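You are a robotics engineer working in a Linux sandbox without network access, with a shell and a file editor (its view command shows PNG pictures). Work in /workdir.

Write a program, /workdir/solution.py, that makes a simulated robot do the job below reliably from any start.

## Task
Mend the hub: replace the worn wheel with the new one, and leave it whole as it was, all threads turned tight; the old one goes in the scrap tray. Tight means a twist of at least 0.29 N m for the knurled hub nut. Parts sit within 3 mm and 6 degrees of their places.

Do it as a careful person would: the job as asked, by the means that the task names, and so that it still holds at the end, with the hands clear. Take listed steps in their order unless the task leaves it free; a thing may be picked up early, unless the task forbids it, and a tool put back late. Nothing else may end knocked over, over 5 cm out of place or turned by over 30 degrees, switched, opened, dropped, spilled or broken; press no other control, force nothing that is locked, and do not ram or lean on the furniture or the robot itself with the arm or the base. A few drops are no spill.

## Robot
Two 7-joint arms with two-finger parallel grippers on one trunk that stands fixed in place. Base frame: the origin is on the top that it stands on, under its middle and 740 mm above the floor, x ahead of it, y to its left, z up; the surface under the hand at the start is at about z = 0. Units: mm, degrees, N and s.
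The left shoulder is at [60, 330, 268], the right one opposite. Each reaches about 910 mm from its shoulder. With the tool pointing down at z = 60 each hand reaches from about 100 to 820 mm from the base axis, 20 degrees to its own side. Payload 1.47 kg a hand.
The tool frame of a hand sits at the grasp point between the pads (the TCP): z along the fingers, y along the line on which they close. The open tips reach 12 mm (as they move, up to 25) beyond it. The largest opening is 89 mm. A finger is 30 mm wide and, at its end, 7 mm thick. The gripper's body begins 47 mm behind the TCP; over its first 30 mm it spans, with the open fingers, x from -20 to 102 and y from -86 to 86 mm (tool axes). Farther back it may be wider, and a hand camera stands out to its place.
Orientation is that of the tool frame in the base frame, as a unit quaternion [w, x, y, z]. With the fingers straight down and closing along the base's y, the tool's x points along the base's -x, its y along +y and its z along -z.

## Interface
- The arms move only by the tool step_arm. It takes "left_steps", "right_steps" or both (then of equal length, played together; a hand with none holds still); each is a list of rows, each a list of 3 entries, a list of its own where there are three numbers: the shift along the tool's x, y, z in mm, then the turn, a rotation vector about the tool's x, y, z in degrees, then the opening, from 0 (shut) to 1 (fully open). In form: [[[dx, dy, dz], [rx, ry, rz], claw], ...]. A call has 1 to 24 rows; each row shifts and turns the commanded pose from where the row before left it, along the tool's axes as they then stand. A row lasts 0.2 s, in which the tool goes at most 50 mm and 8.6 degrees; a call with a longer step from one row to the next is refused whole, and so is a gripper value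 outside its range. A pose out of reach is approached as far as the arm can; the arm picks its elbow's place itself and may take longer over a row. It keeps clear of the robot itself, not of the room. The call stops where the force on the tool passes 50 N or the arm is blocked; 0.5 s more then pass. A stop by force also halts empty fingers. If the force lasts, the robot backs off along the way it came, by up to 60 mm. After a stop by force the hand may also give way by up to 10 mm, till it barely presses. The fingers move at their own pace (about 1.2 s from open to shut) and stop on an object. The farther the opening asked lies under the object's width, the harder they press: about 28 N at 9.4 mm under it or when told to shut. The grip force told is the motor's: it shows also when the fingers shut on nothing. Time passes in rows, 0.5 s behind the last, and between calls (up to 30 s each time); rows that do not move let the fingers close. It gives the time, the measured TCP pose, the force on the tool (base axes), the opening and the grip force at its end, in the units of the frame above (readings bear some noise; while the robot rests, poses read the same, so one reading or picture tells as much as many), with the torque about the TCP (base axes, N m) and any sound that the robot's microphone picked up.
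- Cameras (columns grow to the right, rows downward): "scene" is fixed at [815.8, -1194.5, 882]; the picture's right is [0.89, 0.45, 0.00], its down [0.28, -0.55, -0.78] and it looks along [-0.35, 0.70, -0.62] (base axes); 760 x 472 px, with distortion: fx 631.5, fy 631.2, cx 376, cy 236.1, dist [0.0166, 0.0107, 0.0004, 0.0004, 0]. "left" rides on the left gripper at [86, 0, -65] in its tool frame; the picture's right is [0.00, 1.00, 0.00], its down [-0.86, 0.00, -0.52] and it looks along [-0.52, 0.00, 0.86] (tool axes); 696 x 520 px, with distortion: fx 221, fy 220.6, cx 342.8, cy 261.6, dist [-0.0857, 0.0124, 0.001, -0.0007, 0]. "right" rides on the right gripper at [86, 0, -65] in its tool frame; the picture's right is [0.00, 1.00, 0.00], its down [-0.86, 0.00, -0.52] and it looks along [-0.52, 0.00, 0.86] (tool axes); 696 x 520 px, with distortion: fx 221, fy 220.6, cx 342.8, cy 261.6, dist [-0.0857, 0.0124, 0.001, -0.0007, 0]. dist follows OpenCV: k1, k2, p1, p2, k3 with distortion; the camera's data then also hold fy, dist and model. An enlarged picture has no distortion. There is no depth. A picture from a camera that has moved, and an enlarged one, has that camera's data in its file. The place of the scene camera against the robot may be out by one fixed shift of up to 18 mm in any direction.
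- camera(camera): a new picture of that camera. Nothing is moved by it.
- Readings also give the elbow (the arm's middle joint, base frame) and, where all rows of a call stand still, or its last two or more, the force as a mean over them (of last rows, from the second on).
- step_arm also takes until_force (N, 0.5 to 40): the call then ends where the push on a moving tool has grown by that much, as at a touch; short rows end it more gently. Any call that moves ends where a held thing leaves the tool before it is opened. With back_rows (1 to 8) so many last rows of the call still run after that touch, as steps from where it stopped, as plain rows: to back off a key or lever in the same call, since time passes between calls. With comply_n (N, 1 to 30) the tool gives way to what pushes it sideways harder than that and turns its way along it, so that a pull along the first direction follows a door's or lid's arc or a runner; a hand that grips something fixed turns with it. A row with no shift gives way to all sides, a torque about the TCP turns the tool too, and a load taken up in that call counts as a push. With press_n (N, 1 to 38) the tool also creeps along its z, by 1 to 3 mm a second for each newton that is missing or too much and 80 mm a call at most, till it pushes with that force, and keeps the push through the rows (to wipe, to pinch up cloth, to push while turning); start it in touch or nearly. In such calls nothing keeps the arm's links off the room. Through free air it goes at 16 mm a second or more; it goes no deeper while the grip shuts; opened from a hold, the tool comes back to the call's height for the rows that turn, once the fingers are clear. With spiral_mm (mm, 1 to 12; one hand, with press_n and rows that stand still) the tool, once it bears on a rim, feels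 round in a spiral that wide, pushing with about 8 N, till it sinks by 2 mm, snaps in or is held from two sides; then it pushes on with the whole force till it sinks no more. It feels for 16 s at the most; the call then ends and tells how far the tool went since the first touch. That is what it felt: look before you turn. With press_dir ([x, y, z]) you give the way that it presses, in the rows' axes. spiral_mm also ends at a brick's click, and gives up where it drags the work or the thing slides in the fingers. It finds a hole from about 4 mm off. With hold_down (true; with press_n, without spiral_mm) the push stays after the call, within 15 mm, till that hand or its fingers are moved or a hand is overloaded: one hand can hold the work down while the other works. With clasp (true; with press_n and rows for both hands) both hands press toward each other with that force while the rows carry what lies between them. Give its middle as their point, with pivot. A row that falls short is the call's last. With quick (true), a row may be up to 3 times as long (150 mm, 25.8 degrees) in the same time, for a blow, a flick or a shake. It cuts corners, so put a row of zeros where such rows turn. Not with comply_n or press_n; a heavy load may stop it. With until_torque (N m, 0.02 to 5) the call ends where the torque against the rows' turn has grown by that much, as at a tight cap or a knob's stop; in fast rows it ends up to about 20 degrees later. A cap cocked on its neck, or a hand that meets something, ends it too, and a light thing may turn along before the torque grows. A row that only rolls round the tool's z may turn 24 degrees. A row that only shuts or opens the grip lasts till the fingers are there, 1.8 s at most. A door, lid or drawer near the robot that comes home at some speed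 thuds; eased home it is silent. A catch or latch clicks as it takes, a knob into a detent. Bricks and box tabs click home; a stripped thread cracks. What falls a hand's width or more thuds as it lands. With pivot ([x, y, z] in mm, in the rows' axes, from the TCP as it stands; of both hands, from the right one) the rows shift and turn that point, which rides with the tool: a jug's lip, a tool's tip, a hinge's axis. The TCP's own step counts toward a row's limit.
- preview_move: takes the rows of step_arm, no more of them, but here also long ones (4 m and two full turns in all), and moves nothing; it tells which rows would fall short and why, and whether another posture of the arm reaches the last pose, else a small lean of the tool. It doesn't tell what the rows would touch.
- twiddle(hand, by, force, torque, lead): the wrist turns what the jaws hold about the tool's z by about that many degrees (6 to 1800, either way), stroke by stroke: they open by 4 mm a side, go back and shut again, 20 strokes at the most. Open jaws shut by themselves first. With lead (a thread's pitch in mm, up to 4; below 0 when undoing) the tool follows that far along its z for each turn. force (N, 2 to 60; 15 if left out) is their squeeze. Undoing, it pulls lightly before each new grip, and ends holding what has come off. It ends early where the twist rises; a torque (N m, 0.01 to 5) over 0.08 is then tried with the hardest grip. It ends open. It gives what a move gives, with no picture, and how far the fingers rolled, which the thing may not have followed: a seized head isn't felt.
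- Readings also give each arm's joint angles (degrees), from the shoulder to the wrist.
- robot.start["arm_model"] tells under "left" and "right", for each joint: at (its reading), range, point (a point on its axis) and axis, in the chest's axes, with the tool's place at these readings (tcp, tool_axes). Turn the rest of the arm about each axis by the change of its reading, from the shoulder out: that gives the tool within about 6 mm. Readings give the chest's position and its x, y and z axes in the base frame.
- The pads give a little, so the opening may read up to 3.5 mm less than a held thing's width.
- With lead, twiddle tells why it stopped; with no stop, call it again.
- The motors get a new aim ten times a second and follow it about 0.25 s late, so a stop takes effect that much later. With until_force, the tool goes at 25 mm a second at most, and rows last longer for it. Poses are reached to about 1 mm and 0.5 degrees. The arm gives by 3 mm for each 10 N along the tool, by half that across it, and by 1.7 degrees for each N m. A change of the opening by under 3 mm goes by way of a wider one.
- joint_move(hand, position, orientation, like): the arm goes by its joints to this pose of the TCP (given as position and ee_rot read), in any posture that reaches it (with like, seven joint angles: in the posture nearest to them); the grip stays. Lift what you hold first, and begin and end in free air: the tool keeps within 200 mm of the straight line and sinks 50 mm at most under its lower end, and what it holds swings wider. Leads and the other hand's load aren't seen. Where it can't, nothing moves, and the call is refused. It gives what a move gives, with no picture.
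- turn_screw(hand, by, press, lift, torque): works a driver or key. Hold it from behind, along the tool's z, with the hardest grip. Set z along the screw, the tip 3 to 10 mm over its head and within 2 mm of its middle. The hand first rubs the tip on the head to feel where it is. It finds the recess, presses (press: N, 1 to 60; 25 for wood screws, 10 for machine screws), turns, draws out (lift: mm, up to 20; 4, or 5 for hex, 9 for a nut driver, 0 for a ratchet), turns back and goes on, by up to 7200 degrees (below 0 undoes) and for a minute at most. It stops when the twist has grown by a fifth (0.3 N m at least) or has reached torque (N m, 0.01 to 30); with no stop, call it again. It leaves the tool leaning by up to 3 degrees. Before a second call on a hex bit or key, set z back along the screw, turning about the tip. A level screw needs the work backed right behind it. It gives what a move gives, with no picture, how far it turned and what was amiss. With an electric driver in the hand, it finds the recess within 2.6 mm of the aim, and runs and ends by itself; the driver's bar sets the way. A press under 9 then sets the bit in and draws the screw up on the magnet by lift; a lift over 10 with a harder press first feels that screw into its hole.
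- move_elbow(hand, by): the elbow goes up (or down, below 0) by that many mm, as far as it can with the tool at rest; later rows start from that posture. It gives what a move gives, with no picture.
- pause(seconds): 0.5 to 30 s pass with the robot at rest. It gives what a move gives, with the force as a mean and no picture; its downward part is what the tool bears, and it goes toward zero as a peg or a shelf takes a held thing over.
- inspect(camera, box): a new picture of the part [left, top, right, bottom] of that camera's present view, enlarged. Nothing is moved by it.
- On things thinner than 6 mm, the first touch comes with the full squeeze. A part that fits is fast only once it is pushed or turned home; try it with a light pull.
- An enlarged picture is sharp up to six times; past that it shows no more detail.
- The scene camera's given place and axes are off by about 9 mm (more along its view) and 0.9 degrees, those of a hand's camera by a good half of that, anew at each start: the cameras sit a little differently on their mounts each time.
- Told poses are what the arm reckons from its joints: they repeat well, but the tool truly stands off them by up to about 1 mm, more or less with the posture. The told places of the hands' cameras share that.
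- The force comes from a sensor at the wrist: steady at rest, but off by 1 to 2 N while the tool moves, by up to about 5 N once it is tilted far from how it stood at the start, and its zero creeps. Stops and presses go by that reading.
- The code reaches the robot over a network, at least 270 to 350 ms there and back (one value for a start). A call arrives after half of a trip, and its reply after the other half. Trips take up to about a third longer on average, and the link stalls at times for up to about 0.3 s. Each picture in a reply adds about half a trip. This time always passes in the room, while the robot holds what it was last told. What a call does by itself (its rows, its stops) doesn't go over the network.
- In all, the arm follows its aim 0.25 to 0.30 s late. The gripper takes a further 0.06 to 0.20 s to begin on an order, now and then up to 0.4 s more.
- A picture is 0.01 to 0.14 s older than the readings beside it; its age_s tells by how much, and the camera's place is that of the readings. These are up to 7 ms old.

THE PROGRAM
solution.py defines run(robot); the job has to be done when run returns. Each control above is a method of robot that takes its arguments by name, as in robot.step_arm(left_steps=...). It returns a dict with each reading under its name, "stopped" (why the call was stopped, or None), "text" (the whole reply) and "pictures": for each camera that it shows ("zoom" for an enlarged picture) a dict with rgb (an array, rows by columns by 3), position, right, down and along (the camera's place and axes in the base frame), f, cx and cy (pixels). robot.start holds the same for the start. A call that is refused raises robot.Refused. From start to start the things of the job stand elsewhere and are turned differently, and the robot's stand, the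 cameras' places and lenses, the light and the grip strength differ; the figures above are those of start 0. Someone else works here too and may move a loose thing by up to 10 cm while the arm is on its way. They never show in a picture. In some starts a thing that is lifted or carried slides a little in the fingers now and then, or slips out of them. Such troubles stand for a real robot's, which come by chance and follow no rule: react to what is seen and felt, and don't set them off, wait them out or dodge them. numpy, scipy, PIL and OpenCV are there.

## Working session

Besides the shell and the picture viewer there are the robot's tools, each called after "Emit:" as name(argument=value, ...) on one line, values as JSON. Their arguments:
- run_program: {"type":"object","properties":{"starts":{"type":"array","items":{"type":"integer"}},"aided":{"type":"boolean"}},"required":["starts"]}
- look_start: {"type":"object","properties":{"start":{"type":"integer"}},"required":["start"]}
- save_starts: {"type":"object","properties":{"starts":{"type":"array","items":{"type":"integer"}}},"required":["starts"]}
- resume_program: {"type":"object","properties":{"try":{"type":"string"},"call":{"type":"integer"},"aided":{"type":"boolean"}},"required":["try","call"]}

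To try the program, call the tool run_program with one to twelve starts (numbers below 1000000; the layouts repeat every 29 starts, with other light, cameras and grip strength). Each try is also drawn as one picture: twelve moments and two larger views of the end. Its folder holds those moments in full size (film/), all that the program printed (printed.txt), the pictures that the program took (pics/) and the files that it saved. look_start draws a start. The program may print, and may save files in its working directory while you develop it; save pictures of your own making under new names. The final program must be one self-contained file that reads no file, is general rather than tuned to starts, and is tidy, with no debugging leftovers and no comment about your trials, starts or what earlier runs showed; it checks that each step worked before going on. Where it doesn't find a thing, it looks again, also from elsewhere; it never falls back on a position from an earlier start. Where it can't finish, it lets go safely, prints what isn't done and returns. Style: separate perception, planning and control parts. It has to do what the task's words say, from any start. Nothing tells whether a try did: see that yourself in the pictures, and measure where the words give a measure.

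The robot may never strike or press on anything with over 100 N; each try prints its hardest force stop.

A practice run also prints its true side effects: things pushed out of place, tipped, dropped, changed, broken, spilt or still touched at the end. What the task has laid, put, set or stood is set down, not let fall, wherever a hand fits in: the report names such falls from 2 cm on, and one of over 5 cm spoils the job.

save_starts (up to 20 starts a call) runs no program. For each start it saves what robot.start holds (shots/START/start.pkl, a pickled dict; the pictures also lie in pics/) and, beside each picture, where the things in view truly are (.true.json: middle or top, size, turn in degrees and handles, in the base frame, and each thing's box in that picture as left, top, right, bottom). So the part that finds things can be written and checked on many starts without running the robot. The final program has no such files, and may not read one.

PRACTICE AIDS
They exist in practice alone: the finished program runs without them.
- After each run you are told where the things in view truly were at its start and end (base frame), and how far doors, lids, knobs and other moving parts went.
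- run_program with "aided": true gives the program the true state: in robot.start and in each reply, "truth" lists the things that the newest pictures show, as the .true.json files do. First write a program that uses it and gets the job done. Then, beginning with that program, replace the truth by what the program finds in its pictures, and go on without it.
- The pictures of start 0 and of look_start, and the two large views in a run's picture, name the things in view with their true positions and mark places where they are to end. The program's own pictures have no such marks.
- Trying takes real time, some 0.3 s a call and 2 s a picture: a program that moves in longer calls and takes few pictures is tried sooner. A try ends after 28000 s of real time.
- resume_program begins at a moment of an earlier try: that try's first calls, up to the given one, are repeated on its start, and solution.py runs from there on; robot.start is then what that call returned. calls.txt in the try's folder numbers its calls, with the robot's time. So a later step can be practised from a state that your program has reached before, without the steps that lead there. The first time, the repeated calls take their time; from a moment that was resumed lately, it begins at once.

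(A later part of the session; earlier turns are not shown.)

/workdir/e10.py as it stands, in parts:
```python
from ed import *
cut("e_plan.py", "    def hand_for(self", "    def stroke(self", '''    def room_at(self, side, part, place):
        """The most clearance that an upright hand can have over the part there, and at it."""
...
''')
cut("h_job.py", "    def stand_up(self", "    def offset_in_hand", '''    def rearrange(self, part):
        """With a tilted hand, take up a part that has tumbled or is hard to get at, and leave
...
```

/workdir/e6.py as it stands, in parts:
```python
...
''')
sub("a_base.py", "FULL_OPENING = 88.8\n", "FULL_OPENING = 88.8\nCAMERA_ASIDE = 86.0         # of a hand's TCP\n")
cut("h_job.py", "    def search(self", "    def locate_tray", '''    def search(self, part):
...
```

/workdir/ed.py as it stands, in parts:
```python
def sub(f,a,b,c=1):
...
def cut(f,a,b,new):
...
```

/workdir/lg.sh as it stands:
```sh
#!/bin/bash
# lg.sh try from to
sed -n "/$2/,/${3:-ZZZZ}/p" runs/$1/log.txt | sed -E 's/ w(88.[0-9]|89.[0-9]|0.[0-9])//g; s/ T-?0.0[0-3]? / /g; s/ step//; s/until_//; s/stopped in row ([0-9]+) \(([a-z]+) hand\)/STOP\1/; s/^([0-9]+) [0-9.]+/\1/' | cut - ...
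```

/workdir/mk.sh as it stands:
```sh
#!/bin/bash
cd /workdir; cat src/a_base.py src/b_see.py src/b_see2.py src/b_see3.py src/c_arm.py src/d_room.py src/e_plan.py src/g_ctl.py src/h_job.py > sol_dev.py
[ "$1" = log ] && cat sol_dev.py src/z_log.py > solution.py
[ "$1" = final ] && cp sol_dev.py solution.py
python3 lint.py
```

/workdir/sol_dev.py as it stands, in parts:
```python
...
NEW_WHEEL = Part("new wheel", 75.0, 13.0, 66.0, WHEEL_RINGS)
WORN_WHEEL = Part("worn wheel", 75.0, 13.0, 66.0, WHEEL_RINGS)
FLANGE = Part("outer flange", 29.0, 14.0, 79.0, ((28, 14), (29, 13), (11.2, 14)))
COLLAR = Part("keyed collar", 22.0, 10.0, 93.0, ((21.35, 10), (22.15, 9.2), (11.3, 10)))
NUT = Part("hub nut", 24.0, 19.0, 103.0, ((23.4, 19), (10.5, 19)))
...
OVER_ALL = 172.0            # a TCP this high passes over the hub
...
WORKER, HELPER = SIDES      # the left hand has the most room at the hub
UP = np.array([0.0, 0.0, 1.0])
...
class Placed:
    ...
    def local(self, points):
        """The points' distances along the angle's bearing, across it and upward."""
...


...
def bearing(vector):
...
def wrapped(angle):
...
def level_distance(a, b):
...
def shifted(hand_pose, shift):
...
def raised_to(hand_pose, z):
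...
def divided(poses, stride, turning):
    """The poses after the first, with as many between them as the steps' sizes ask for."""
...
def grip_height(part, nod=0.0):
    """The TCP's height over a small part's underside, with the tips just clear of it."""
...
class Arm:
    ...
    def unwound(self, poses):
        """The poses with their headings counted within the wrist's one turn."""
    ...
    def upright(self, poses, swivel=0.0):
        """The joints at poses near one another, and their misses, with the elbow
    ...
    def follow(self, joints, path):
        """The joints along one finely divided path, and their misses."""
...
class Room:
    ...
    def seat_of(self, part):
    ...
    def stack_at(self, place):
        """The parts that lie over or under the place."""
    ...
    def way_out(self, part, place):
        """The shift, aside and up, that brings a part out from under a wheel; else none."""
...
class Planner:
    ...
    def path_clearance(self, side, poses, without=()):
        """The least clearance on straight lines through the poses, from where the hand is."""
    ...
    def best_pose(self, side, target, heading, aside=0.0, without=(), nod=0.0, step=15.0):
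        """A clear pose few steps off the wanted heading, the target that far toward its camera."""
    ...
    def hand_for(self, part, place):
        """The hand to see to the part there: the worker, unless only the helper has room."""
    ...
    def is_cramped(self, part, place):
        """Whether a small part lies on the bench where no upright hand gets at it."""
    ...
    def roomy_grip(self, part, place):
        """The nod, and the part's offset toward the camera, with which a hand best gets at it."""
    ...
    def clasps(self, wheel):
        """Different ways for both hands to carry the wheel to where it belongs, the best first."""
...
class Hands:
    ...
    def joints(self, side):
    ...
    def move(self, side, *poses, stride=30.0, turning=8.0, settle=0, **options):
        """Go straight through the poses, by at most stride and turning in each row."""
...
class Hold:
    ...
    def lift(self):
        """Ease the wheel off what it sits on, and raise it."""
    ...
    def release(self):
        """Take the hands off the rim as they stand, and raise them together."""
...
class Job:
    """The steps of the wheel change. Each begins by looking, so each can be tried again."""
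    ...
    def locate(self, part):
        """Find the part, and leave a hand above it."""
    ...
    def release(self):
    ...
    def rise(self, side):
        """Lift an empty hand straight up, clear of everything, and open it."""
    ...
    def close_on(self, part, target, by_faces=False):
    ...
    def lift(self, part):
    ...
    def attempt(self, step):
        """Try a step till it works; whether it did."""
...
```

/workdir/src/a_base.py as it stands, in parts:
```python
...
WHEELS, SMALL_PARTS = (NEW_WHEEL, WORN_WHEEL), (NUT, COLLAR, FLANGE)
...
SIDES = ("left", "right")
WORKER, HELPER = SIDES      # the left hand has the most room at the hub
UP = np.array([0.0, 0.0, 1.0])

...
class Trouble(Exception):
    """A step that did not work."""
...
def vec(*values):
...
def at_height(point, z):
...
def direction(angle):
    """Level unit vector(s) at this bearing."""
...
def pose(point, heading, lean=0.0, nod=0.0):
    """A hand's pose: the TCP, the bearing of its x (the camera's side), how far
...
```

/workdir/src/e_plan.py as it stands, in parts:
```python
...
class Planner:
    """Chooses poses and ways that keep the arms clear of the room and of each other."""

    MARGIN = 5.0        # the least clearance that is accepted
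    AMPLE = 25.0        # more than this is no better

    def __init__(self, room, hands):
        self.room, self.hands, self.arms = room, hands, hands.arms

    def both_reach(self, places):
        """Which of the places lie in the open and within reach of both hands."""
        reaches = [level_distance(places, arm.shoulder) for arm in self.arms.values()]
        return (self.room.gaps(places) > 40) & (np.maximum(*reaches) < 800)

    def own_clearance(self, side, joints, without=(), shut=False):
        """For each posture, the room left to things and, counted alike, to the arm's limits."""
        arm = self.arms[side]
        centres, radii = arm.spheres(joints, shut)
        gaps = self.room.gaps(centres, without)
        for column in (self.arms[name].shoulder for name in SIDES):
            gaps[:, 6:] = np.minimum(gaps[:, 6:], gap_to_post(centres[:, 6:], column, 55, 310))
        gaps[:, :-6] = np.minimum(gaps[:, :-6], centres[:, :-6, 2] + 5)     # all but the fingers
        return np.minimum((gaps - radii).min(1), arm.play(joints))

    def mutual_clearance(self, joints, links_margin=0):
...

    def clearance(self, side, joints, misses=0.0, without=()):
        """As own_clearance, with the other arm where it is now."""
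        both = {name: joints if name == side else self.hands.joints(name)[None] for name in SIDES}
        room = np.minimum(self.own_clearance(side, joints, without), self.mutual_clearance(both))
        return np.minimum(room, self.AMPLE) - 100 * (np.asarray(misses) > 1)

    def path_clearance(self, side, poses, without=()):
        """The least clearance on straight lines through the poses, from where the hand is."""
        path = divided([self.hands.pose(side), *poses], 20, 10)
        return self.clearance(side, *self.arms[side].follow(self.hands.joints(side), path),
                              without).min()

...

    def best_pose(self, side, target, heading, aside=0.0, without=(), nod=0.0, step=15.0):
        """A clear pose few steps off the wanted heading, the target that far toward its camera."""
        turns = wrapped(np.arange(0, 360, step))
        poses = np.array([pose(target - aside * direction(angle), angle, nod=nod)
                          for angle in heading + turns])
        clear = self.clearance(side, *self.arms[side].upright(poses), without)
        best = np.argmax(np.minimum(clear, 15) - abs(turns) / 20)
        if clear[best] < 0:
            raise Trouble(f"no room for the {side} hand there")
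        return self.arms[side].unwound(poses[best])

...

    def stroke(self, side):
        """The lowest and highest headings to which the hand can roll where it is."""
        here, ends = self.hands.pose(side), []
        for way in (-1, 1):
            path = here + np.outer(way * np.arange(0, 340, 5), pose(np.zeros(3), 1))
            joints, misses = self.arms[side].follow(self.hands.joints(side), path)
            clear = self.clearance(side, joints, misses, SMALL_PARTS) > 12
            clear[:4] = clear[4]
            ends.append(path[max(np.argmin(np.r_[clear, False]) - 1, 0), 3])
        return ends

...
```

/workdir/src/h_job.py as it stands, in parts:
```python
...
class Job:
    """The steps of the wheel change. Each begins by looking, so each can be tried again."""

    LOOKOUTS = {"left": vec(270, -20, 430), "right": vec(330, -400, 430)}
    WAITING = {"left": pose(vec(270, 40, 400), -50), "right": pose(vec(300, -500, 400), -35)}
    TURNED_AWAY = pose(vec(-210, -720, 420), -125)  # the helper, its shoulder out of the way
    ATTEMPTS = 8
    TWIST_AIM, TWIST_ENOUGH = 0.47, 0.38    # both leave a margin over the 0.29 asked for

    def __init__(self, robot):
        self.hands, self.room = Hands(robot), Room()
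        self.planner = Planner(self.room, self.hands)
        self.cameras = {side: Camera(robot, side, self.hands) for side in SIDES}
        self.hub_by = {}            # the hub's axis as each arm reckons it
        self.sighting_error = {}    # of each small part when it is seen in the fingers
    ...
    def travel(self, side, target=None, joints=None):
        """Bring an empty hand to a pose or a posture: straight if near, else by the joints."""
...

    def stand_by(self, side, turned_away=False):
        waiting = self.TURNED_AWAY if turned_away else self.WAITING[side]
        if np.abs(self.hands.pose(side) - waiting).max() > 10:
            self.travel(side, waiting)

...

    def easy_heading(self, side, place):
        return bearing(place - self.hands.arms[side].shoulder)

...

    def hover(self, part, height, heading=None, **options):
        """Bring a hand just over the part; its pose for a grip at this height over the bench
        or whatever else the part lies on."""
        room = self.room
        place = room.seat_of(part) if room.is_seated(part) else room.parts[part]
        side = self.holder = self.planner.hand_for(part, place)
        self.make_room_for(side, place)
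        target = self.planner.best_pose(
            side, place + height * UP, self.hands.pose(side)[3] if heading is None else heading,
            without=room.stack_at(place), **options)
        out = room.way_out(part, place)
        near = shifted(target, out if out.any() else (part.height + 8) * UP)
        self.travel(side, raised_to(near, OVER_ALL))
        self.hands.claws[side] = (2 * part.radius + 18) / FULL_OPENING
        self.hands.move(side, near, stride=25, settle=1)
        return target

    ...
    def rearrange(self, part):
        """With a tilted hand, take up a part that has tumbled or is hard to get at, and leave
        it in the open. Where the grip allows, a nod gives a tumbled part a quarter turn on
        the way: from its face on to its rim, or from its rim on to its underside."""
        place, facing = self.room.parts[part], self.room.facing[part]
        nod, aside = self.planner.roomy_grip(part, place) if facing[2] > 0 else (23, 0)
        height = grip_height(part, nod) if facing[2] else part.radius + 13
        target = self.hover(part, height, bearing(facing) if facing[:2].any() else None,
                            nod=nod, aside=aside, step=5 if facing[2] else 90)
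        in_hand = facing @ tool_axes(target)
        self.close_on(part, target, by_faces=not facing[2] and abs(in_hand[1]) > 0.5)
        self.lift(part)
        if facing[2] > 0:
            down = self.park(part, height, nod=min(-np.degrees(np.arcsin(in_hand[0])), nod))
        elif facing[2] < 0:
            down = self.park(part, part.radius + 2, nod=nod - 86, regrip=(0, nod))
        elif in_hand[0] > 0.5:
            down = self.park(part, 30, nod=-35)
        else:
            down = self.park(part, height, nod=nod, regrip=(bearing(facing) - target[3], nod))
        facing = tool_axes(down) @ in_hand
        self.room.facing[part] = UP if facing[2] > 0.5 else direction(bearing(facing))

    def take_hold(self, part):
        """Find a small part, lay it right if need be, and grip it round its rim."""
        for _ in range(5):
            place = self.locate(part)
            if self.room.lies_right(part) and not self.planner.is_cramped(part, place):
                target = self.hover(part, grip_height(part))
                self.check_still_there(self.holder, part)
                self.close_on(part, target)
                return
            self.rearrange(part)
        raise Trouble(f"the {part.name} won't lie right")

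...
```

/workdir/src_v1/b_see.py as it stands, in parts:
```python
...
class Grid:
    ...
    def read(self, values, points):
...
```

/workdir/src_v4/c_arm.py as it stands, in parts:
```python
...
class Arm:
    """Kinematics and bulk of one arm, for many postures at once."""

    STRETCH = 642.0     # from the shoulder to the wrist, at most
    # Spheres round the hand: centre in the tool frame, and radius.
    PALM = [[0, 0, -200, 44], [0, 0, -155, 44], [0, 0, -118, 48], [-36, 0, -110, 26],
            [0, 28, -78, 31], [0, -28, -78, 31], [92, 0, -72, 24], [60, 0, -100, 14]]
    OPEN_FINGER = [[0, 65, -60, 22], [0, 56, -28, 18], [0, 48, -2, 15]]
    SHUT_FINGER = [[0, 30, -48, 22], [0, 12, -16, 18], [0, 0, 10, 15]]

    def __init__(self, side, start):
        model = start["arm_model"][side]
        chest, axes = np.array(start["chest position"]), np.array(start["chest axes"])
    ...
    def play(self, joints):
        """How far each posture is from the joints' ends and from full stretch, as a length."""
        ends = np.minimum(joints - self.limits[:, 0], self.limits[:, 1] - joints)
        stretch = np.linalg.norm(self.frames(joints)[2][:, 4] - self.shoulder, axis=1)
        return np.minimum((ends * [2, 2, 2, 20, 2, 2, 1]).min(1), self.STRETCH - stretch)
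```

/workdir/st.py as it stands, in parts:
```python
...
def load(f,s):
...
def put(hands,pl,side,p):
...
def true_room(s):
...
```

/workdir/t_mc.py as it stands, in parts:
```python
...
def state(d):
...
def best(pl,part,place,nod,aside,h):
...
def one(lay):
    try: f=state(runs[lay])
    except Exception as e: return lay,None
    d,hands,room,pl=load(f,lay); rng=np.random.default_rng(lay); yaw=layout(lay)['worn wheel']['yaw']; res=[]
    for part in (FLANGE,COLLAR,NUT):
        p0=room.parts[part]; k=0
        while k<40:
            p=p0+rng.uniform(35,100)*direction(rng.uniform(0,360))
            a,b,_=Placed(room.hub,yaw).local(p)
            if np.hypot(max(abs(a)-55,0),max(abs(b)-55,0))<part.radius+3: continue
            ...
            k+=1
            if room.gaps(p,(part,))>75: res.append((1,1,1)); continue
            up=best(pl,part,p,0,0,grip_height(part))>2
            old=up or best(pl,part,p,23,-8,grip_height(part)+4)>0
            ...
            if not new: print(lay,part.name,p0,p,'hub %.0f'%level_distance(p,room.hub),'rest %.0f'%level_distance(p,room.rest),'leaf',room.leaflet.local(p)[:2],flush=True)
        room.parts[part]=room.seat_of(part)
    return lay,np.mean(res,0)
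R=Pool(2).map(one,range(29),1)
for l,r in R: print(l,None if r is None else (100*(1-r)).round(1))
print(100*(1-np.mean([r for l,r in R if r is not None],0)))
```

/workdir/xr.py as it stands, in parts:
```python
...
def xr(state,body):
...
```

```bash
cd /workdir && ./lg.sh 052_start79 '== take_off' 'zzzz' 150 26; python3 - <<'E'
s=open('t_mc.py').read()
a=s.index("            up=best("); b=s.index("        room.parts[part]=room.seat_of")
s=s[:a]+'''            room.parts[part]=p; side=pl.hand_for(part,p); other=HELPER if side==WORKER else WORKER
            put(hands,pl,other,Job.TURNED_AWAY if other==HELPER and level_distance(p,pl.arms[HELPER].shoulder)<220 else Job.WAITING[other])
            cr=pl.is_cramped(part,p); nod,aside=pl.roomy_grip(part,p) if cr else (0,0); out=room.way_out(part,p)
            try:
                t=pl.best_pose(side,p+grip_height(part,nod)*UP,bearing(out),aside,(part,),nod,5 if cr else 15); near=shifted(t,out)
                put(hands,pl,side,raised_to(near,OVER_ALL)); c=pl.path_clearance(side,[near,t],(part,))
            except Trouble: c=-99
            res.append((not cr,c>0,c>-5))
            if c<0: print(lay,part.name,p,side,nod,aside,'c %.1f'%c,'turn %.0f'%wrapped(t[3]-bearing(out)),out,'hub %.0f'%level_distance(p,room.hub),'rest %.0f'%level_distance(p,room.rest),'leaf',room.leaflet.local(p)[:2],flush=True)
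'''+s[b:]
s=s.replace("for l,r in R: print(l,None if r is None else (100*(1-r)).round(1))\n","").replace('k<40','k<80')
open('t_mc2.py','w').write(s)
E
time python3 t_mc2.py | tail -40
```

```text
== take_off hub nut
18 join l[225.4 -79.8 219.7] h-136.0 F[0.3 -0.5 -0.2] 
19 join l[185.7 -114.3 171.9] h-74.2 F[0.6 -0.5 -0.3] 
  -> fit_rings  [ 166.8 -107.     2.8] 0.11
  -> fit_rings  [ 171.6 -113.9    8.1] 0.07
21 join l[234.8 -64.1 249.7] h-134.4 F[0.2 -0.8 -0.4] 
23 join l[124.1 -79.9 249.9] h-29.2 F[0.6 -0.7 -0.4] 
  -> likely_places hub nut [array([ 247.7, -142.3,    0. ]), array([ 393.7, -364.3,   17. ]), array([ 407.7, -378.3,    0. ]), array([-222.3,   55.7, 
25 join l[270.2 40.1 400.4] h-49.9 F[0.4 -0.1 -0.5] 
26 join r[212.6 -106.8 171.6] h135.0 F[0.2 -0.5 -0.2] 
  -> fit_rings  [ 250.  -143.6    0.9] 1.00
  -> fit_rings  [ 251.9 -145.6    2. ] 0.95
  -> locate hub nut [ 250.3 -144.     0. ]
== rearrange hub nut
28 join r[229.4 -122.8 171.8] h135.0 F[-0.5 -0.2 0.3] 
29 r[229.3 -122.6 58.6] h135.1 F[-0.5 -0.3 0.4] w66.0 
30 r[244.5 -137.8 29.3] h135.0 F[0. -0.4 -0.2] w66.0 {'force': 8} 
31 r[244.3 -137.7 29.3] h135.0 F[-0.2 -0.1 0.1] w47.2 
     truth knurled hub nut [234, -128, 39, -4, 0]
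32 r[228.6 -122.3 58.3] h135.1 F[-0.2 -0.5 -1.9] w47.2 
     truth knurled hub nut [234, -128, 132, -4, 0]
33 r[229.2 -122.3 151.8] h135.0 F[-0.3 -0.1 -1.6] w47.2 
     truth knurled hub nut [235, -31, 27, 41, 0]
34 r[227.5 -30.6 46.4] h179.8 F[-0.1 -0.7 -2.1] T0.04 w47.2 
     truth knurled hub nut [235, -31, 14, 41, 0]
35 r[227.7 -30.4 34. ] h179.8 F[-0.7 -0.6 -1.6] T0.04 w47.2 {'force': 10} 
15 outer flange [ 222.5 -242.4    0. ] left 0 -8 c -7.5 turn 0 [-11.9  -5.8  30. ] hub 95 rest 200 leaf [-271.8   52.1]
15 outer flange [ 213.1 -282.1    0. ] left 0 0 c -18.7 turn -120 [0. 0. 0.] hub 125 rest 238 leaf [-309.2   36.1]
15 outer flange [ 217.1 -308.2    0. ] left 12 -8 c -106.8 turn -65 [0. 0. 0.] hub 141 rest 264 leaf [-327.8   17.3]
15 outer flange [ 209.  -295.8    0. ] left 12 -8 c -2.1 turn -70 [0. 0. 0.] hub 137 rest 251 leaf [-322.7   31.2]
16 keyed collar [376.6 -82.3   0. ] right 23 -8 c -3.0 turn 5 [ 4.2 10.7 30. ] hub 90 rest 252 leaf [-113.7  106.5]
17 outer flange [ 217.3 -170.1    0. ] left 0 0 c -11.9 turn -150 [0. 0. 0.] hub 126 rest 202 leaf [-308.    88.5]
17 keyed collar [382.6 -82.    0. ] right 35 -8 c -40.0 turn 15 [ 3.8  8.  30. ] hub 93 rest 199 leaf [-129.9   30.8]
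18 outer flange [349.2 -44.2   0. ] right 23 -8 c -10.9 turn 0 [11.6  7.8 30. ] hub 93 rest 303 leaf [-142.9   88.3]
18 outer flange [323.7 -19.8   0. ] right 23 -8 c -22.9 turn 0 [ 8.3 12.3 30. ] hub 92 rest 269 leaf [-144.   123.6]
18 outer flange [312.2 -10.4   0. ] right 23 -8 c -22.1 turn -10 [ 5.3 11.2 30. ] hub 95 rest 254 leaf [-145.6  138.3]
17 hub nut [386.9 -81.6   0. ] right 23 -8 c -5.2 turn 10 [ 4.   7.6 30. ] hub 95 rest 203 leaf [-126.6   28. ]
18 outer flange [330.9 -31.4   0. ] right 23 -8 c -28.5 turn 0 [13.1 14.4 30. ] hub 88 rest 281 leaf [-147.   110.2]
18 keyed collar [217.7 -17.    0. ] right 0 0 c -29.7 turn 0 [-2.7  4.  30. ] hub 96 rest 182 leaf [-217.6  199.8]
19 keyed collar [ 265.  -126.2    0. ] right 23 -8 c -4.2 turn 5 [-7.1 13.2 30. ] hub 86 rest 205 leaf [-153.4  137.6]
20 outer flange [ 227.5 -331.1    0. ] left 0 0 c -6.2 turn 15 [0. 0. 0.] hub 152 rest 273 leaf [-334.7   19.1]
20 outer flange [ 237.9 -294.3    0. ] left 0 0 c -3.7 turn -120 [0. 0. 0.] hub 116 rest 244 leaf [-297.3   26.9]
20 outer flange [ 233.1 -280.     0. ] left 0 0 c -10.6 turn -135 [0. 0. 0.] hub 108 rest 229 leaf [-286.9   37.7]
20 outer flange [ 224.  -324.1    0. ] left 0 0 c -0.9 turn -75 [0. 0. 0.] hub 148 rest 266 leaf [-330.2   25.4]
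20 outer flange [ 215.7 -281.5    0. ] left 0 0 c -16.9 turn -120 [0. 0. 0.] hub 122 rest 223 leaf [-296.2   52.4]
20 outer flange [ 216.5 -280.5    0. ] left 0 0 c -16.1 turn -120 [0. 0. 0.] hub 121 rest 222 leaf [-295.    52.3]
20 outer flange [ 208.7 -265.7    0. ] left 0 0 c -13.3 turn -120 [0. 0. 0.] hub 118 rest 206 leaf [-285.4   66. ]
20 outer flange [ 241.5 -274.2    0. ] left 0 0 c -9.2 turn 0 [-6.5 -7.2 30. ] hub 98 rest 228 leaf [-277.8   33. ]
20 outer flange [ 235.1 -288.4    0. ] left 0 0 c -13.7 turn -135 [0. 0. 0.] hub 113 rest 237 leaf [-293.4   32.1]
20 outer flange [ 241.  -298.6    0. ] left 0 0 c -1.5 turn -120 [0. 0. 0.] hub 118 rest 249 leaf [-299.7   22.1]
20 outer flange [ 221.7 -324.1    0. ] left 0 0 c -0.7 turn -0 [0. 0. 0.] hub 150 rest 265 leaf [-331.2   27.5]
19 hub nut [ 274.7 -111.9    0. ] right 23 -8 c -21.2 turn -10 [-2.5  7.3 30. ] hub 95 rest 197 leaf [-136.8  142.3]
20 keyed collar [327.3 -60.7   0. ] left 0 0 c -99.0 turn 105 [0. 0. 0.] hub 142 rest 199 leaf [-48.8  55.4]
21 outer flange [ 270.5 -111.3    0. ] right 23 -8 c -26.9 turn 0 [-3.7  9.4 30. ] hub 98 rest 184 leaf [-132.1  100.9]
21 outer flange [381.2 -81.8   0. ] left 0 0 c -99.0 turn -45 [0. 0. 0.] hub 141 rest 299 leaf [-44.5  27.2]
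21 outer flange [387.5 -90.7   0. ] left 0 -4 c -99.0 turn 90 [0. 0. 0.] hub 137 rest 303 leaf [-48.2  16.9]
21 outer flange [369.7 -86.7   0. ] left 0 0 c -99.0 turn 0 [0. 0. 0.] hub 131 rest 286 leaf [-55.   33.8]
21 hub nut [ 261.7 -129.3    0. ] right 23 -8 c -2.4 turn 0 [-9.  14.7 30. ] hub 86 rest 173 leaf [-151.9   97.9]
22 hub nut [283.9 -65.2   0. ] right 23 -8 c -21.1 turn 0 [ 0.8  9.1 30. ] hub 94 rest 230 leaf [-181.6   33.9]
23 outer flange [ 242.  -193.3    0. ] left 23 -8 c -99.0 turn 31 [-11.7 -11.2  30. ] hub 92 rest 335 leaf [-268.9   45.1]
23 keyed collar [ 187.5 -148.8    0. ] left 0 0 c -0.9 turn -150 [0. 0. 0.] hub 122 rest 273 leaf [-282.1  114.2]
23 keyed collar [ 230.4 -180.3    0. ] left 23 -8 c -99.0 turn 162 [-6.8 -4.4 30. ] hub 93 rest 318 leaf [-269.4   62.5]
23 hub nut [268.4 -50.4   0. ] right 23 -8 c -16.0 turn 0 [-6.3 12.5 30. ] hub 88 rest 236 leaf [-156.9  137.6]
26 hub nut [245.2 -16.5   0. ] right 23 -8 c -27.1 turn 20 [ 1.9  8.3 30. ] hub 95 rest 230 leaf [-198.6   15. ]
28 outer flange [373.  -87.9   0. ] left 0 0 c -99.0 turn 135 [0. 0. 0.] hub 130 rest 250 leaf [-65.6 -36.3]
[5.2 1.8 1.5]
real	5m18.326s
user	10m9.960s
sys	0m0.195s
```

```bash
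cd /workdir && python3 - <<'E'
from ed import *
sub('a_base.py','''UP = np.array''','''OTHER = {WORKER: HELPER, HELPER: WORKER}
UP = np.array''')
sub('e_plan.py','''    AMPLE = 25.0        # more than this is no better
''','''    AMPLE = 25.0        # more than this is no better
    WAITING = {"left": pose(vec(270, 40, 400), -50), "right": pose(vec(300, -500, 400), -35)}
    TURNED_AWAY = pose(vec(-210, -720, 420), -125)  # the helper, its shoulder out of the way
''')
sub('e_plan.py','''    def own_clearance(self''','''    def waiting_pose(self, side, work):
        """Where this hand keeps out of the way of the other one's work at a place."""
        in_the_way = side == HELPER and level_distance(work, self.arms[side].shoulder) < 240
        return self.TURNED_AWAY if in_the_way else self.WAITING[side]

    def own_clearance(self''')
cut('e_plan.py','    def clearance(self','    def path_clearance',
'''    def clearance(self, side, joints, misses=0.0, without=(), other=None):
        """As own_clearance, with the other arm in this posture or else where it is now."""
        other = self.hands.joints(OTHER[side])[None] if other is None else other
        room = np.minimum(self.own_clearance(side, joints, without),
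                          self.mutual_clearance({side: joints, OTHER[side]: other}))
        return np.minimum(room, self.AMPLE) - 100 * (np.asarray(misses) > 1)

''')
cut('e_plan.py','    def best_pose(self','    def stroke(self',
'''    def poses_round(self, side, target, headings, nod=0.0, aside=0.0, **options):
        """Poses at these headings, with the target that far toward the camera;
        and the least clearance at each and on the way down to it."""
        heights = np.unique(np.linspace(target[2], max(target[2], OVER_ALL), 3))
        poses = np.array([pose(at_height(target, z) - aside * direction(heading), heading, nod=nod)
                          for z in heights for heading in headings])
        clear = self.clearance(side, *self.arms[side].upright(poses), **options)
        return poses[:len(headings)], clear.reshape(len(heights), -1).min(0)

    def best_pose(self, side, target, heading, step=5.0, **options):
        """Of the poses round the target, a clear one few steps off the wanted heading."""
        turns = wrapped(np.arange(0, 360, step))
        poses, clear = self.poses_round(side, target, heading + turns, **options)
        best = np.argmax(np.minimum(clear, 15) - abs(turns) / 20 - 100 * (clear < 0))
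        if clear[best] < 0:
            raise Trouble(f"no room for the {side} hand there")
        return self.arms[side].unwound(poses[best])

    def room_at(self, part, place, side, nod=0.0, aside=0.0):
        """The most clearance that a hand can have at a small part there, or over a wheel."""
        z = OVER_ALL if part in WHEELS else place[2] + grip_height(part, nod)
        waiting, _ = self.arms[OTHER[side]].upright(self.waiting_pose(OTHER[side], place)[None])
        return self.poses_round(side, at_height(place, z), range(0, 360, 15), nod, aside,
                                without=[part, *self.room.stack_at(place)], other=waiting)[1].max()

    def is_cramped(self, part, place):
        """Whether a small part lies on the bench where no upright hand gets at it."""
        return part in SMALL_PARTS and place[2] < 5 and (
            level_distance(place, self.arms[HELPER].shoulder) < 160
            or all(self.room_at(part, place, side) < 2 for side in SIDES))

    def tilted_grip(self, part, place):
        """The hand, its nod and the part's offset toward its camera that give most room."""
        return max(product(SIDES, (23, 12, 0, 35), (-8, -4)),
                   key=lambda grip: min(self.room_at(part, place, *grip), 8))

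    def hand_for(self, part, place):
        """The hand to see to the part there: the worker, unless only the helper has room."""
        if self.is_cramped(part, place):
            return self.tilted_grip(part, place)[0]
        return max(SIDES, key=lambda side: min(self.room_at(part, place, side), 2))

''')
sub('h_job.py','''    WAITING = {"left": pose(vec(270, 40, 400), -50), "right": pose(vec(300, -500, 400), -35)}
    TURNED_AWAY = pose(vec(-210, -720, 420), -125)  # the helper, its shoulder out of the way
''','')
cut('h_job.py','    def stand_by(self','    def easy_heading',
'''    def stand_by(self, side, waiting=None):
        waiting = self.planner.WAITING[side] if waiting is None else waiting
        if np.abs(self.hands.pose(side) - waiting).max() > 10:
            self.travel(side, waiting)

    def make_room_for(self, side, place):
        """Take the other arm out of the way of this hand's work at the place."""
        self.stand_by(OTHER[side], self.planner.waiting_pose(OTHER[side], place))

''')
sub('h_job.py','''    def hover(self, part, height, heading=None, **options):
        """Bring a hand just over the part; its pose for a grip at this height over the bench
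        or whatever else the part lies on."""
        room = self.room
''','''    def hover(self, side, part, height, heading=None, **options):
        """Bring the hand just over the part; its pose for a grip at this height over the bench
        or whatever else the part lies on."""
        room, self.holder = self.room, side
''')
sub('h_job.py','''        side = self.holder = self.planner.hand_for(part, place)
''','')
sub('h_job.py','''        nod, aside = self.planner.roomy_grip(part, place) if facing[2] > 0 else (23, 0)
''','''        side, nod, aside = (self.planner.tilted_grip(part, place) if facing[2] > 0
                            else (self.planner.hand_for(part, place), 23, 0))
''')
sub('h_job.py','target = self.hover(part, height, bearing','target = self.hover(side, part, height, bearing')
sub('h_job.py','target = self.hover(part, grip_height(part))','target = self.hover(self.planner.hand_for(part, place), part, grip_height(part))')
s=open('t_mc2.py').read()
s=s.replace("Job.TURNED_AWAY if other==HELPER and level_distance(p,pl.arms[HELPER].shoulder)<220 else Job.WAITING[other]","pl.waiting_pose(other,p)")
s=s.replace("nod,aside=pl.roomy_grip(part,p) if cr else (0,0)","_,nod,aside=pl.tilted_grip(part,p) if cr else (0,0,0)")
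s=s.replace("bearing(out),aside,(part,),nod,5 if cr else 15)","bearing(out),aside=aside,without=(part,),nod=nod)").replace('k<80','k<50')
open('t_mc2.py','w').write(s)
E
grep -n -A1 "best_pose(" src/h_job.py
```

```text
102:            self.travel(side, self.planner.best_pose(
103-                side, at_height(seat, z), self.easy_heading(side, seat) + angle, aside))
--
136:        self.travel(side, self.planner.best_pose(side, above, heading, aside))
137-        place, view = self.sight(side, part, guess)
--
147:        self.travel(side, self.planner.best_pose(
148-            side, at_height(guess, OVER_ALL), self.easy_heading(side, guess), CAMERA_ASIDE))
--
159:                self.travel(side, self.planner.best_pose(
160-                    side, at_height(place, 250), self.easy_heading(side, place) + angle, 70))
--
192:            self.travel(side, self.planner.best_pose(
193-                side, at_height(last, 290), self.easy_heading(side, last), 40))
--
244:        target = self.planner.best_pose(
245-            side, place + height * UP, self.hands.pose(side)[3] if heading is None else heading,
--
350:        over = self.planner.best_pose(side, at_height(self.room.hub, hands.aims[side][2]),
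351-                                      self.easy_heading(side, self.room.hub))
```

```bash
cd /workdir && python3 - <<'E'
from ed import *
sub('e_plan.py','def best_pose(self, side, target, heading, step=5.0, **options):','def best_pose(self, side, target, heading, aside=0.0, step=5.0, **options):')
sub('e_plan.py','self.poses_round(side, target, heading + turns, **options)','self.poses_round(side, target, heading + turns, aside=aside, **options)')
E
./mk.sh; cat > t_hf.py <<'E'
from st import *
import time
for s in range(29):
    hands,room,pl=true_room(s); t=time.time()
    print(s,'%.0f'%level_distance(room.hub,pl.arms[HELPER].shoulder),[(pl.hand_for(p,room.parts[p])[0],round(pl.room_at(p,room.parts[p],'left'))) for p in (*SMALL_PARTS,*WHEELS)],'%.1f'%(time.time()-t))
E
python3 t_hf.py; time python3 t_mc2.py | tail -40
```

```text
0 279 [('l', 25), ('l', 23), ('l', 22), ('l', 25), ('l', 25)] 0.5
1 318 [('l', 25), ('l', 23), ('l', 22), ('l', 25), ('l', 25)] 0.3
2 275 [('l', 25), ('l', 23), ('l', 22), ('l', 25), ('l', 25)] 0.4
3 274 [('l', 25), ('l', 23), ('l', 22), ('l', 25), ('l', 25)] 0.5
4 279 [('l', 25), ('l', 23), ('l', 22), ('l', 25), ('l', 25)] 0.5
5 279 [('l', 25), ('l', 23), ('l', 22), ('l', 25), ('l', 25)] 0.5
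6 279 [('l', 25), ('l', 23), ('l', 22), ('l', 25), ('l', 25)] 0.5
7 266 [('l', 25), ('l', 23), ('l', 22), ('l', 25), ('l', 25)] 0.5
8 318 [('l', 25), ('l', 23), ('l', 22), ('l', 25), ('l', 25)] 0.5
9 327 [('l', 25), ('l', 23), ('l', 22), ('l', 25), ('l', 25)] 0.5
10 279 [('l', 25), ('l', 23), ('l', 22), ('l', 25), ('l', 25)] 0.5
11 279 [('l', 25), ('l', 23), ('l', 22), ('l', 25), ('l', 25)] 0.5
12 266 [('l', 25), ('l', 23), ('l', 22), ('r', -13), ('l', 25)] 0.5
13 279 [('l', 25), ('l', 23), ('l', 22), ('l', 25), ('l', 25)] 0.5
14 275 [('l', 25), ('l', 23), ('l', 22), ('l', 25), ('l', 25)] 0.5
15 279 [('l', 25), ('l', 23), ('l', 22), ('l', 25), ('l', 25)] 0.5
16 327 [('l', 25), ('l', 23), ('l', 22), ('l', 25), ('l', 25)] 0.5
17 327 [('l', 25), ('l', 23), ('l', 22), ('l', 25), ('l', 25)] 0.5
18 316 [('l', 25), ('l', 23), ('l', 22), ('l', 25), ('l', 25)] 0.5
19 279 [('l', 25), ('l', 23), ('l', 22), ('l', 25), ('l', 25)] 0.5
20 279 [('l', 25), ('l', 23), ('l', 22), ('l', 25), ('l', 25)] 0.5
21 279 [('l', 25), ('l', 23), ('l', 22), ('l', 25), ('l', 25)] 0.5
22 274 [('l', 25), ('l', 23), ('l', 22), ('l', 25), ('l', 25)] 0.5
23 318 [('l', 25), ('l', 23), ('l', 22), ('l', 25), ('l', 25)] 0.5
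24 266 [('l', 25), ('l', 23), ('l', 22), ('l', 25), ('l', 25)] 0.5
25 275 [('l', 25), ('l', 23), ('l', 22), ('l', 25), ('l', 25)] 0.5
26 275 [('l', 25), ('l', 23), ('l', 22), ('l', 25), ('l', 25)] 0.5
27 275 [('l', 25), ('l', 23), ('l', 22), ('l', 25), ('l', 25)] 0.5
28 279 [('l', 25), ('l', 23), ('l', 22), ('l', 25), ('l', 25)] 0.5
5 outer flange [ 222.6 -247.5    0. ] left 0 0 c -0.1 turn 0 [-10.3  -5.5  30. ] hub 97 rest 197 leaf [-267.1    9.1]
7 outer flange [372.4 217.5   0. ] left 23 -8 c -83.2 turn 140 [0. 0. 0.] hub 374 rest 251 leaf [160.5 257.8]
7 outer flange [387.3 257.8   0. ] left 35 -8 c -108.0 turn 175 [0. 0. 0.] hub 416 rest 285 leaf [198.4 278.2]
7 outer flange [368.7 230.5   0. ] left 23 -8 c -82.2 turn 150 [0. 0. 0.] hub 384 rest 255 leaf [166.4 270.1]
7 keyed collar [341.3 -55.8   0. ] left 0 -4 c -99.0 turn 90 [0. 0. 0.] hub 128 rest 241 leaf [-43.8  73.8]
7 keyed collar [324.8 -51.7   0. ] left 0 -4 c -99.0 turn 130 [0. 0. 0.] hub 118 rest 226 leaf [-53.4  87.8]
7 keyed collar [315.2 -53.5   0. ] left 0 -4 c -99.0 turn 132 [0. 0. 0.] hub 110 rest 220 leaf [-61.8  92.8]
7 keyed collar [324.6 -38.8   0. ] left 0 -4 c -99.0 turn 132 [0. 0. 0.] hub 127 rest 218 leaf [-45.1  97.5]
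7 keyed collar [341.5 -66.9   0. ] right 12 -4 c -99.0 turn 75 [0. 0. 0.] hub 122 rest 248 leaf [-51.1  65.3]
7 keyed collar [337.4 -34.4   0. ] left 0 -8 c -99.0 turn -165 [0. 0. 0.] hub 139 rest 225 leaf [-32.6  92.4]
7 keyed collar [317.2 -52.2   0. ] left 0 -4 c -99.0 turn 56 [0. 0. 0.] hub 112 rest 220 leaf [-59.5  92.5]
13 keyed collar [ 263.2 -130.8    0. ] left 35 -4 c -1.0 turn 0 [-9.  14.1 30. ] hub 84 rest 207 leaf [-180.9   40.4]
15 outer flange [ 226.1 -263.5    0. ] left 0 -4 c -1.1 turn -15 [-4.2 -3.2 30. ] hub 103 rest 221 leaf [-286.5   36.7]
15 outer flange [ 231.7 -264.3    0. ] left 0 -8 c -3.0 turn -15 [-7.1 -5.9 30. ] hub 99 rest 223 leaf [-283.8   31.7]
15 outer flange [ 237.2 -259.1    0. ] left 12 -4 c -9.3 turn -10 [-12.9 -10.6  30. ] hub 92 rest 219 leaf [-276.4   30.4]
18 keyed collar [220.8 -12.5   0. ] left 23 -8 c -82.4 turn -15 [-1.4  2.3 30. ] hub 98 rest 181 leaf [-212.3  200.9]
19 keyed collar [ 265.  -126.2    0. ] left 35 -4 c -75.0 turn 0 [-7.1 13.2 30. ] hub 86 rest 205 leaf [-153.4  137.6]
20 outer flange [ 215.7 -281.5    0. ] left 12 -8 c -99.0 turn -55 [0. 0. 0.] hub 122 rest 223 leaf [-296.2   52.4]
20 outer flange [ 216.5 -280.5    0. ] left 0 -4 c -99.0 turn 165 [0. 0. 0.] hub 121 rest 222 leaf [-295.    52.3]
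[5.5 0.5 0.4]
real	6m44.691s
user	12m49.029s
sys	0m0.718s
```

```bash
cd /workdir && python3 - <<'E'
from ed import *
sub('e_plan.py','product(SIDES, (23, 12, 0, 35), (-8, -4))','product(SIDES, (23, 12, 0, -18), (-8, -4))')
E
./mk.sh; sed -i 's/Pool(2).map(one,range(29),1)/Pool(2).map(one,eval(sys.argv[1]),1)/' t_mc2.py; time python3 t_mc2.py "[7,13,15,18,19,20,21,28]" | tail -40
```

```text
7 outer flange [372.4 217.5   0. ] left 23 -8 c -83.2 turn 140 [0. 0. 0.] hub 374 rest 251 leaf [160.5 257.8]
7 outer flange [387.3 257.8   0. ] left 23 -8 c -107.3 turn 175 [0. 0. 0.] hub 416 rest 285 leaf [198.4 278.2]
7 outer flange [384.  283.4   0. ] left 23 -8 c -94.4 turn -160 [0. 0. 0.] hub 439 rest 298 leaf [212.9 299.5]
7 outer flange [368.7 230.5   0. ] left 23 -8 c -82.2 turn 150 [0. 0. 0.] hub 384 rest 255 leaf [166.4 270.1]
15 outer flange [ 226.1 -263.5    0. ] left 0 -4 c -1.1 turn -15 [-4.2 -3.2 30. ] hub 103 rest 221 leaf [-286.5   36.7]
15 outer flange [ 231.7 -264.3    0. ] left 0 -8 c -3.0 turn -15 [-7.1 -5.9 30. ] hub 99 rest 223 leaf [-283.8   31.7]
15 outer flange [ 237.2 -259.1    0. ] left 12 -4 c -9.3 turn -10 [-12.9 -10.6  30. ] hub 92 rest 219 leaf [-276.4   30.4]
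18 keyed collar [220.8 -12.5   0. ] left 23 -8 c -82.4 turn -15 [-1.4  2.3 30. ] hub 98 rest 181 leaf [-212.3  200.9]
[9.9 0.7 0.5]
real	2m30.454s
user	4m30.743s
sys	0m0.529s
```

```bash
cd /workdir && sed -e '/^def one/,$d' t_mc2.py > t_dbg.py && cat >> t_dbg.py <<'E'
for lay,part,p in ((7,FLANGE,vec(372.4,217.5,0)),(18,COLLAR,vec(220.8,-12.5,0)),(15,FLANGE,vec(237.2,-259.1,0))):
    d,hands,room,pl=load(state(runs[lay]),lay); room.parts[part]=p
    if part is COLLAR: room.parts[FLANGE]=room.seat_of(FLANGE)
    side,nod,aside=pl.tilted_grip(part,p); out=room.way_out(part,p); put(hands,pl,OTHER[side],pl.waiting_pose(OTHER[side],p))
    t=pl.best_pose(side,p+grip_height(part,nod)*UP,bearing(out),aside=aside,without=(part,),nod=nod); near=shifted(t,out)
    put(hands,pl,side,raised_to(near,OVER_ALL)); print(t,hands.pose(side),hands.joints(side))
    j,m=pl.arms[side].follow(hands.joints(side),divided([hands.pose(side),near,t],20,10)); print(m, j[-1]); print(pl.own_clearance(side,j,(part,)), pl.clearance(side,j,0,(part,)))
E
python3 t_dbg.py
```

```text
[366.3 222.6  27.4 140.    0.   23. ] [366.3 222.6 172.  140.   -0.   23. ] [ 15.  -40.9   0.8 168.6  18.5  32.5 141.8]
[0.  0.  0.  0.  0.1 0.4 1.7 0.1 0. ] [105.9 -18.  -84.3 171.6  39.4 -15.2 118.2]
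[16.8 16.8 16.8 16.8 16.8 16.8 16.8  6.1  6.1] [16.8 16.8 16.8 16.8 16.8 16.8 16.8  6.1  6.1]
[218.6  -4.8  29.4 105.9   0.   23. ] [217.2  -2.5 172.  105.9  -0.   23. ] [ 63.1 -29.7   0.9 162.9  10.6  24.6 161.1]
[0.  0.  0.  0.  0.2 2.2 1.9 0.1] [ 184.9  -10.4 -117.   165.4   24.8  -14.5  146.2]
[ 14.8  16.   17.7  20.7  18.6  18.9  17.6 -19.9] [ 14.8  16.   17.7  20.7  18.6  18.9  17.6 -19.9]
[ 233.7 -261.1   25.9 -150.6    0.    12. ] [ 220.8 -271.7  172.  -150.6   -0.    12. ] [ 79.1  36.1   0.   75.5 -11.9  72.6 -67.5]
[0. 0. 0. 0. 0. 0. 0. 0.] [ 77.8  45.   -0.9  85.6 -13.6  53.6 -65. ]
[-9.3 -9.3 -9.3 -9.3 -9.3 -9.3 -2.2  5.1] [-9.3 -9.3 -9.3 -9.3 -9.3 -9.3 -2.2  5.1]
```

```bash
cd /workdir && cat > t_plan3.py <<'E'
from st import *
from multiprocessing import Pool
def one(s):
    o=f"{s}"
    hands,room,pl=true_room(s)
    for p in SMALL_PARTS: del room.parts[p]
    for w in (WORN_WHEEL,NEW_WHEEL):
        c=pl.clasps(w); o+=" "+("-" if not c else "%.0f/L%d/%d>%d"%(c[0].merit,c[0].stations[-1,4],*c[0].stations[[0,-1],3]))
        room.parts.pop(WORN_WHEEL,None)
    return o
for r in Pool(2).map(one,range(29)): print(r)
E
python3 t_plan3.py > /tmp/a.txt; python3 - <<'E'
from ed import *
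sub('c_arm.py','''        """How far each posture is from the joints' ends and from full stretch, as a length."""
        ends = np.minimum(joints - self.limits[:, 0], self.limits[:, 1] - joints)
''','''        """How far each posture is, as a length, from the joints' ends,
        from full stretch and from a straight wrist."""
        ends = np.minimum(joints - self.limits[:, 0], self.limits[:, 1] - joints)
        ends[:, 5] = np.minimum(ends[:, 5], joints[:, 5] - 8)
''')
E
./mk.sh; python3 t_plan3.py > /tmp/b.txt; diff /tmp/a.txt /tmp/b.txt; python3 t_dbg.py
```

```text
[370.4 221.   27.4 120.    0.   23. ] [370.4 221.  172.  120.   -0.   23. ] [ 11.3 -35.2   0.1 163.2  27.5  39.7 112. ]
[0.  0.  0.  0.  0.  0.1 0.1 0.  0. ] [ 37.4  -1.6 -15.8 161.2  81.6  13.8  62.4]
[8.7 8.7 8.7 8.7 8.7 8.7 8.7 8.7 8.7] [8.7 8.7 8.7 8.7 8.7 8.7 8.7 8.7 8.7]
[ 215.6   -6.5   25.4 -229.1    0.     0. ] [ 214.2   -4.2  172.  -229.1   -0.    -0. ] [  65.3  -15.5   -0.1  142.7   -0.    52.7 -163.8]
[0. 0. 0. 0. 0. 0. 0. 0.] [  65.3    6.3   -0.1  149.7    0.    24.  -163.9]
[11.2 11.2 11.2 11.2 11.2 11.2 11.2  8. ] [11.2 11.2 11.2 11.2 11.2 11.2 11.2  8. ]
[ 233.7 -261.1   25.9 -150.6    0.    12. ] [ 220.8 -271.7  172.  -150.6   -0.    12. ] [ 79.1  36.1   0.   75.5 -11.9  72.6 -67.5]
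[0. 0. 0. 0. 0. 0. 0. 0.] [ 77.8  45.   -0.9  85.6 -13.6  53.6 -65. ]
[-9.3 -9.3 -9.3 -9.3 -9.3 -9.3 -2.2  5.1] [-9.3 -9.3 -9.3 -9.3 -9.3 -9.3 -2.2  5.1]
```

```bash
cd /workdir && python3 - <<'E'
from ed import *
cut('e_plan.py','    def poses_round(self','    def best_pose(self',
'''    def poses_round(self, side, target, headings, nod=0.0, aside=0.0, out=0.0, **options):
        """Poses at these headings, with the target that far toward the camera;
        and the least clearance at each and on the way out and up from it."""
        top = at_height(target + out, max(target[2], OVER_ALL))
        way = [target, *np.linspace(target + out, top, 3)]
        poses = np.array([pose(point - aside * direction(heading), heading, nod=nod)
                          for point in way for heading in headings])
        clear = self.clearance(side, *self.arms[side].upright(poses), **options)
        return poses[:len(headings)], clear.reshape(len(way), -1).min(0)

''')
sub('e_plan.py','''        return self.poses_round(side, at_height(place, z), range(0, 360, 15), nod, aside,
                                without=[part, *self.room.stack_at(place)], other=waiting)[1].max()
''','''        _, clear = self.poses_round(
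            side, at_height(place, z), range(0, 360, 15), nod, aside,
            self.room.way_out(part, place), without=[part, *self.room.stack_at(place)], other=waiting)
        return clear.max()
''')
sub('h_job.py','''        self.make_room_for(side, place)
        target = self.planner.best_pose(''','''        out = room.way_out(part, place)
        self.make_room_for(side, place)
        target = self.planner.best_pose(''')
sub('h_job.py','''            without=room.stack_at(place), **options)
        out = room.way_out(part, place)
''','''            out=out, without=room.stack_at(place), **options)
''')
E
./mk.sh; python3 t_dbg.py | tail -3; sed -n '/def way_out/,/def floors/p' src/d_room.py
```

```text
[ 230.2 -263.    23.2 -150.6    0.     0. ] [ 217.3 -273.6  172.  -150.6   -0.     0. ] [ 75.4  32.9   0.   80.8  -0.   66.3 -75.2]
[0. 0. 0. 0. 0. 0. 0. 0.] [ 74.1  42.9  -0.1  90.1   0.1  47.  -76.7]
[-1.  -1.  -1.  -1.  -1.  -1.   6.2  1.4] [-1.  -1.  -1.  -1.  -1.  -1.   6.2  1.4]
    def way_out(self, part, place):
        """The shift, aside and up, that brings a part out from under a wheel; else none."""
        for wheel in WHEELS:
            above = self.parts[wheel]
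            overlap = wheel.radius + part.radius + 4 - level_distance(place, above)
            if overlap > 1 and above[2] > place[2] + 50:
                return overlap * direction(bearing(place - above)) + 30 * UP
        return np.zeros(3)

    def floors(self, part, grid):
```

```bash
cd /workdir && python3 - <<'E'
from ed import *
sub('e_plan.py','''        best = np.argmax(np.minimum(clear, 15) - abs(turns) / 20 - 100 * (clear < 0))
        if clear[best] < 0:
''','''        best = np.argmax(np.minimum(clear, 15) + 9 * np.minimum(clear, 0) - abs(turns) / 20)
        if clear[best] < -Arm.PADDING:
''')
sub('c_arm.py','''    # Spheres round the hand''','''    PADDING = 3.0       # by which the spheres stand off the arm, at least
    # Spheres round the hand''')
sub('e_plan.py','''        _, clear = self.poses_round(
            side, at_height(place, z), range(0, 360, 15), nod, aside,
            self.room.way_out(part, place), without=[part, *self.room.stack_at(place)], other=waiting)
''','''        out, stack = self.room.way_out(part, place), self.room.stack_at(place)
        _, clear = self.poses_round(side, at_height(place, z), range(0, 360, 15), nod, aside, out,
                                    without=[part, *stack], other=waiting)
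''')
E
./mk.sh; cat > xa.py <<'E'
from xr import *
xr('runs/049_start79/state211.pkl','''
job.room.parts[FLANGE]=vec(364,-127,0)
h=job.hands; room=job.room
print(job.attempt(partial(job.put_on,FLANGE)))
for part,ang,dist in ((COLLAR,62,128),(NUT,-135,84)):
    dest=room.hub+dist*direction(ang); out=room.way_out(part,dest)
    side,nod,aside=job.planner.tilted_grip(part,dest)
    if part is COLLAR: side,nod,aside='left',-18,-4
    job.locate(part); job.make_room_for(side,dest)
    t2=job.planner.best_pose(side,dest+grip_height(part,nod)*UP,ang,aside,nod=nod,out=out); near=shifted(t2,out); print(side,nod,aside,t2)
    mr=job.make_room_for; job.make_room_for=lambda *a: None
    t=job.hover(side,part,grip_height(part,nod),t2[3],nod=nod,aside=aside); job.close_on(part,t); job.lift(part); job.make_room_for=mr
    h.move(side,raised_to(h.aims[side],175),raised_to(near,175),stride=25); h.move(side,near,stride=8,until_force=8); h.move(side,t2,stride=3,until_force=5)
    job.release(); h.move(side,near,stride=4); job.rise(side)
    room.parts[part]=dest+70*direction(ang+70)
    job.hands.robot.camera(camera='left')
    print(dest, job.attempt(partial(job.take_off,part)))
''')
E
python3 xa.py
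```

```text
(no output)
```

Emit:
resume_program(try="049_start79", call=211, aided=true)

```text
start 79: the program crashed; ended at 543 s after 52 calls; force stops 0; side effects: none; picture: runs/053_start79/film.png
truly, at the start (base frame, mm): new wheel middle [93.0, -143.0, 63.0], turned -21.0 degrees; outer flange middle [308.0, -202.0, 86.0], turned -45.0 degrees; keyed collar middle [308.0, -202.0, 98.0], turned -45.0 degrees; knurled hub nut middle [308.0, -202.0, 113.0], turned -45.0 degrees; worn wheel middle [308.0, -202.0, 73.0], turned -45.0 degrees; scrap top [413.0, -400.0, 4.0], turned -29.0 degrees; leaflet middle [478.0, 15.0, 133.0], turned -35.0 degrees; scrap tray middle [413.0, -400.0, 13.0], turned -29.0 degrees; wheel rest middle [93.0, -143.0, 33.0], turned -21.0 degrees
truly, at the end (base frame, mm): new wheel middle [307.0, -202.0, 73.0], turned -45.0 degrees; outer flange middle [308.0, -202.0, 86.0], turned 16.0 degrees; keyed collar middle [166.0, 10.0, 5.0], turned -38.0 degrees; knurled hub nut middle [249.0, -32.0, 10.0], turned -4.0 degrees; worn wheel middle [414.0, -386.0, 11.0], turned -44.0 degrees; scrap top [415.0, -401.0, 4.0], turned -29.0 degrees; wheel rest middle [91.0, -143.0, 33.0], turned -20.0 degrees; leaflet middle [478.0, 15.0, 133.0], turned -35.0 degrees; scrap tray middle [415.0, -401.0, 13.0], turned -29.0 degrees
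Trouble: stopped in row 9 (left hand): the held thing left the tool; the commanded pose is now the measured one.
True
left -18 -4 [369.1 -85.4  28.9  62.    0.  -18. ]
Traceback (most recent call last):
  File "solution.py", line 2067, in run
    t=job.hover(side,part,grip_height(part,nod),t2[3],nod=nod,aside=aside); job.close_on(part,t); job.lift(part); job.make_room_for=mr
                                                                                                  ~~~~~~~~^^^^^^
  File "solution.py", line 1697, in lift
    self.hands.move(side, clear, stride=5 if level_distance(here, self.room.hub) < 15 else 15)
    ~~~~~~~~~~~~~~~^^^^^^^^^^^^^^^^^^^^^^^^^^^^^^^^^^^^^^^^^^^^^^^^^^^^^^^^^^^^^^^^^^^^^^^^^^^
  File "solution.py", line 1186, in move
    return self.play({side: path + path[-1:] * settle}, **options)
           ~~~~~~~~~^^^^^^^^^^^^^^^^^^^^^^^^^^^^^^^^^^^^^^^^^^^^^^
  File "solution.py", line 1179, in play
    raise Trouble(reply["stopped"])
<run_path>.Trouble: stopped in row 9 (left hand): the held thing left the tool; the commanded pose is now the measured one
```

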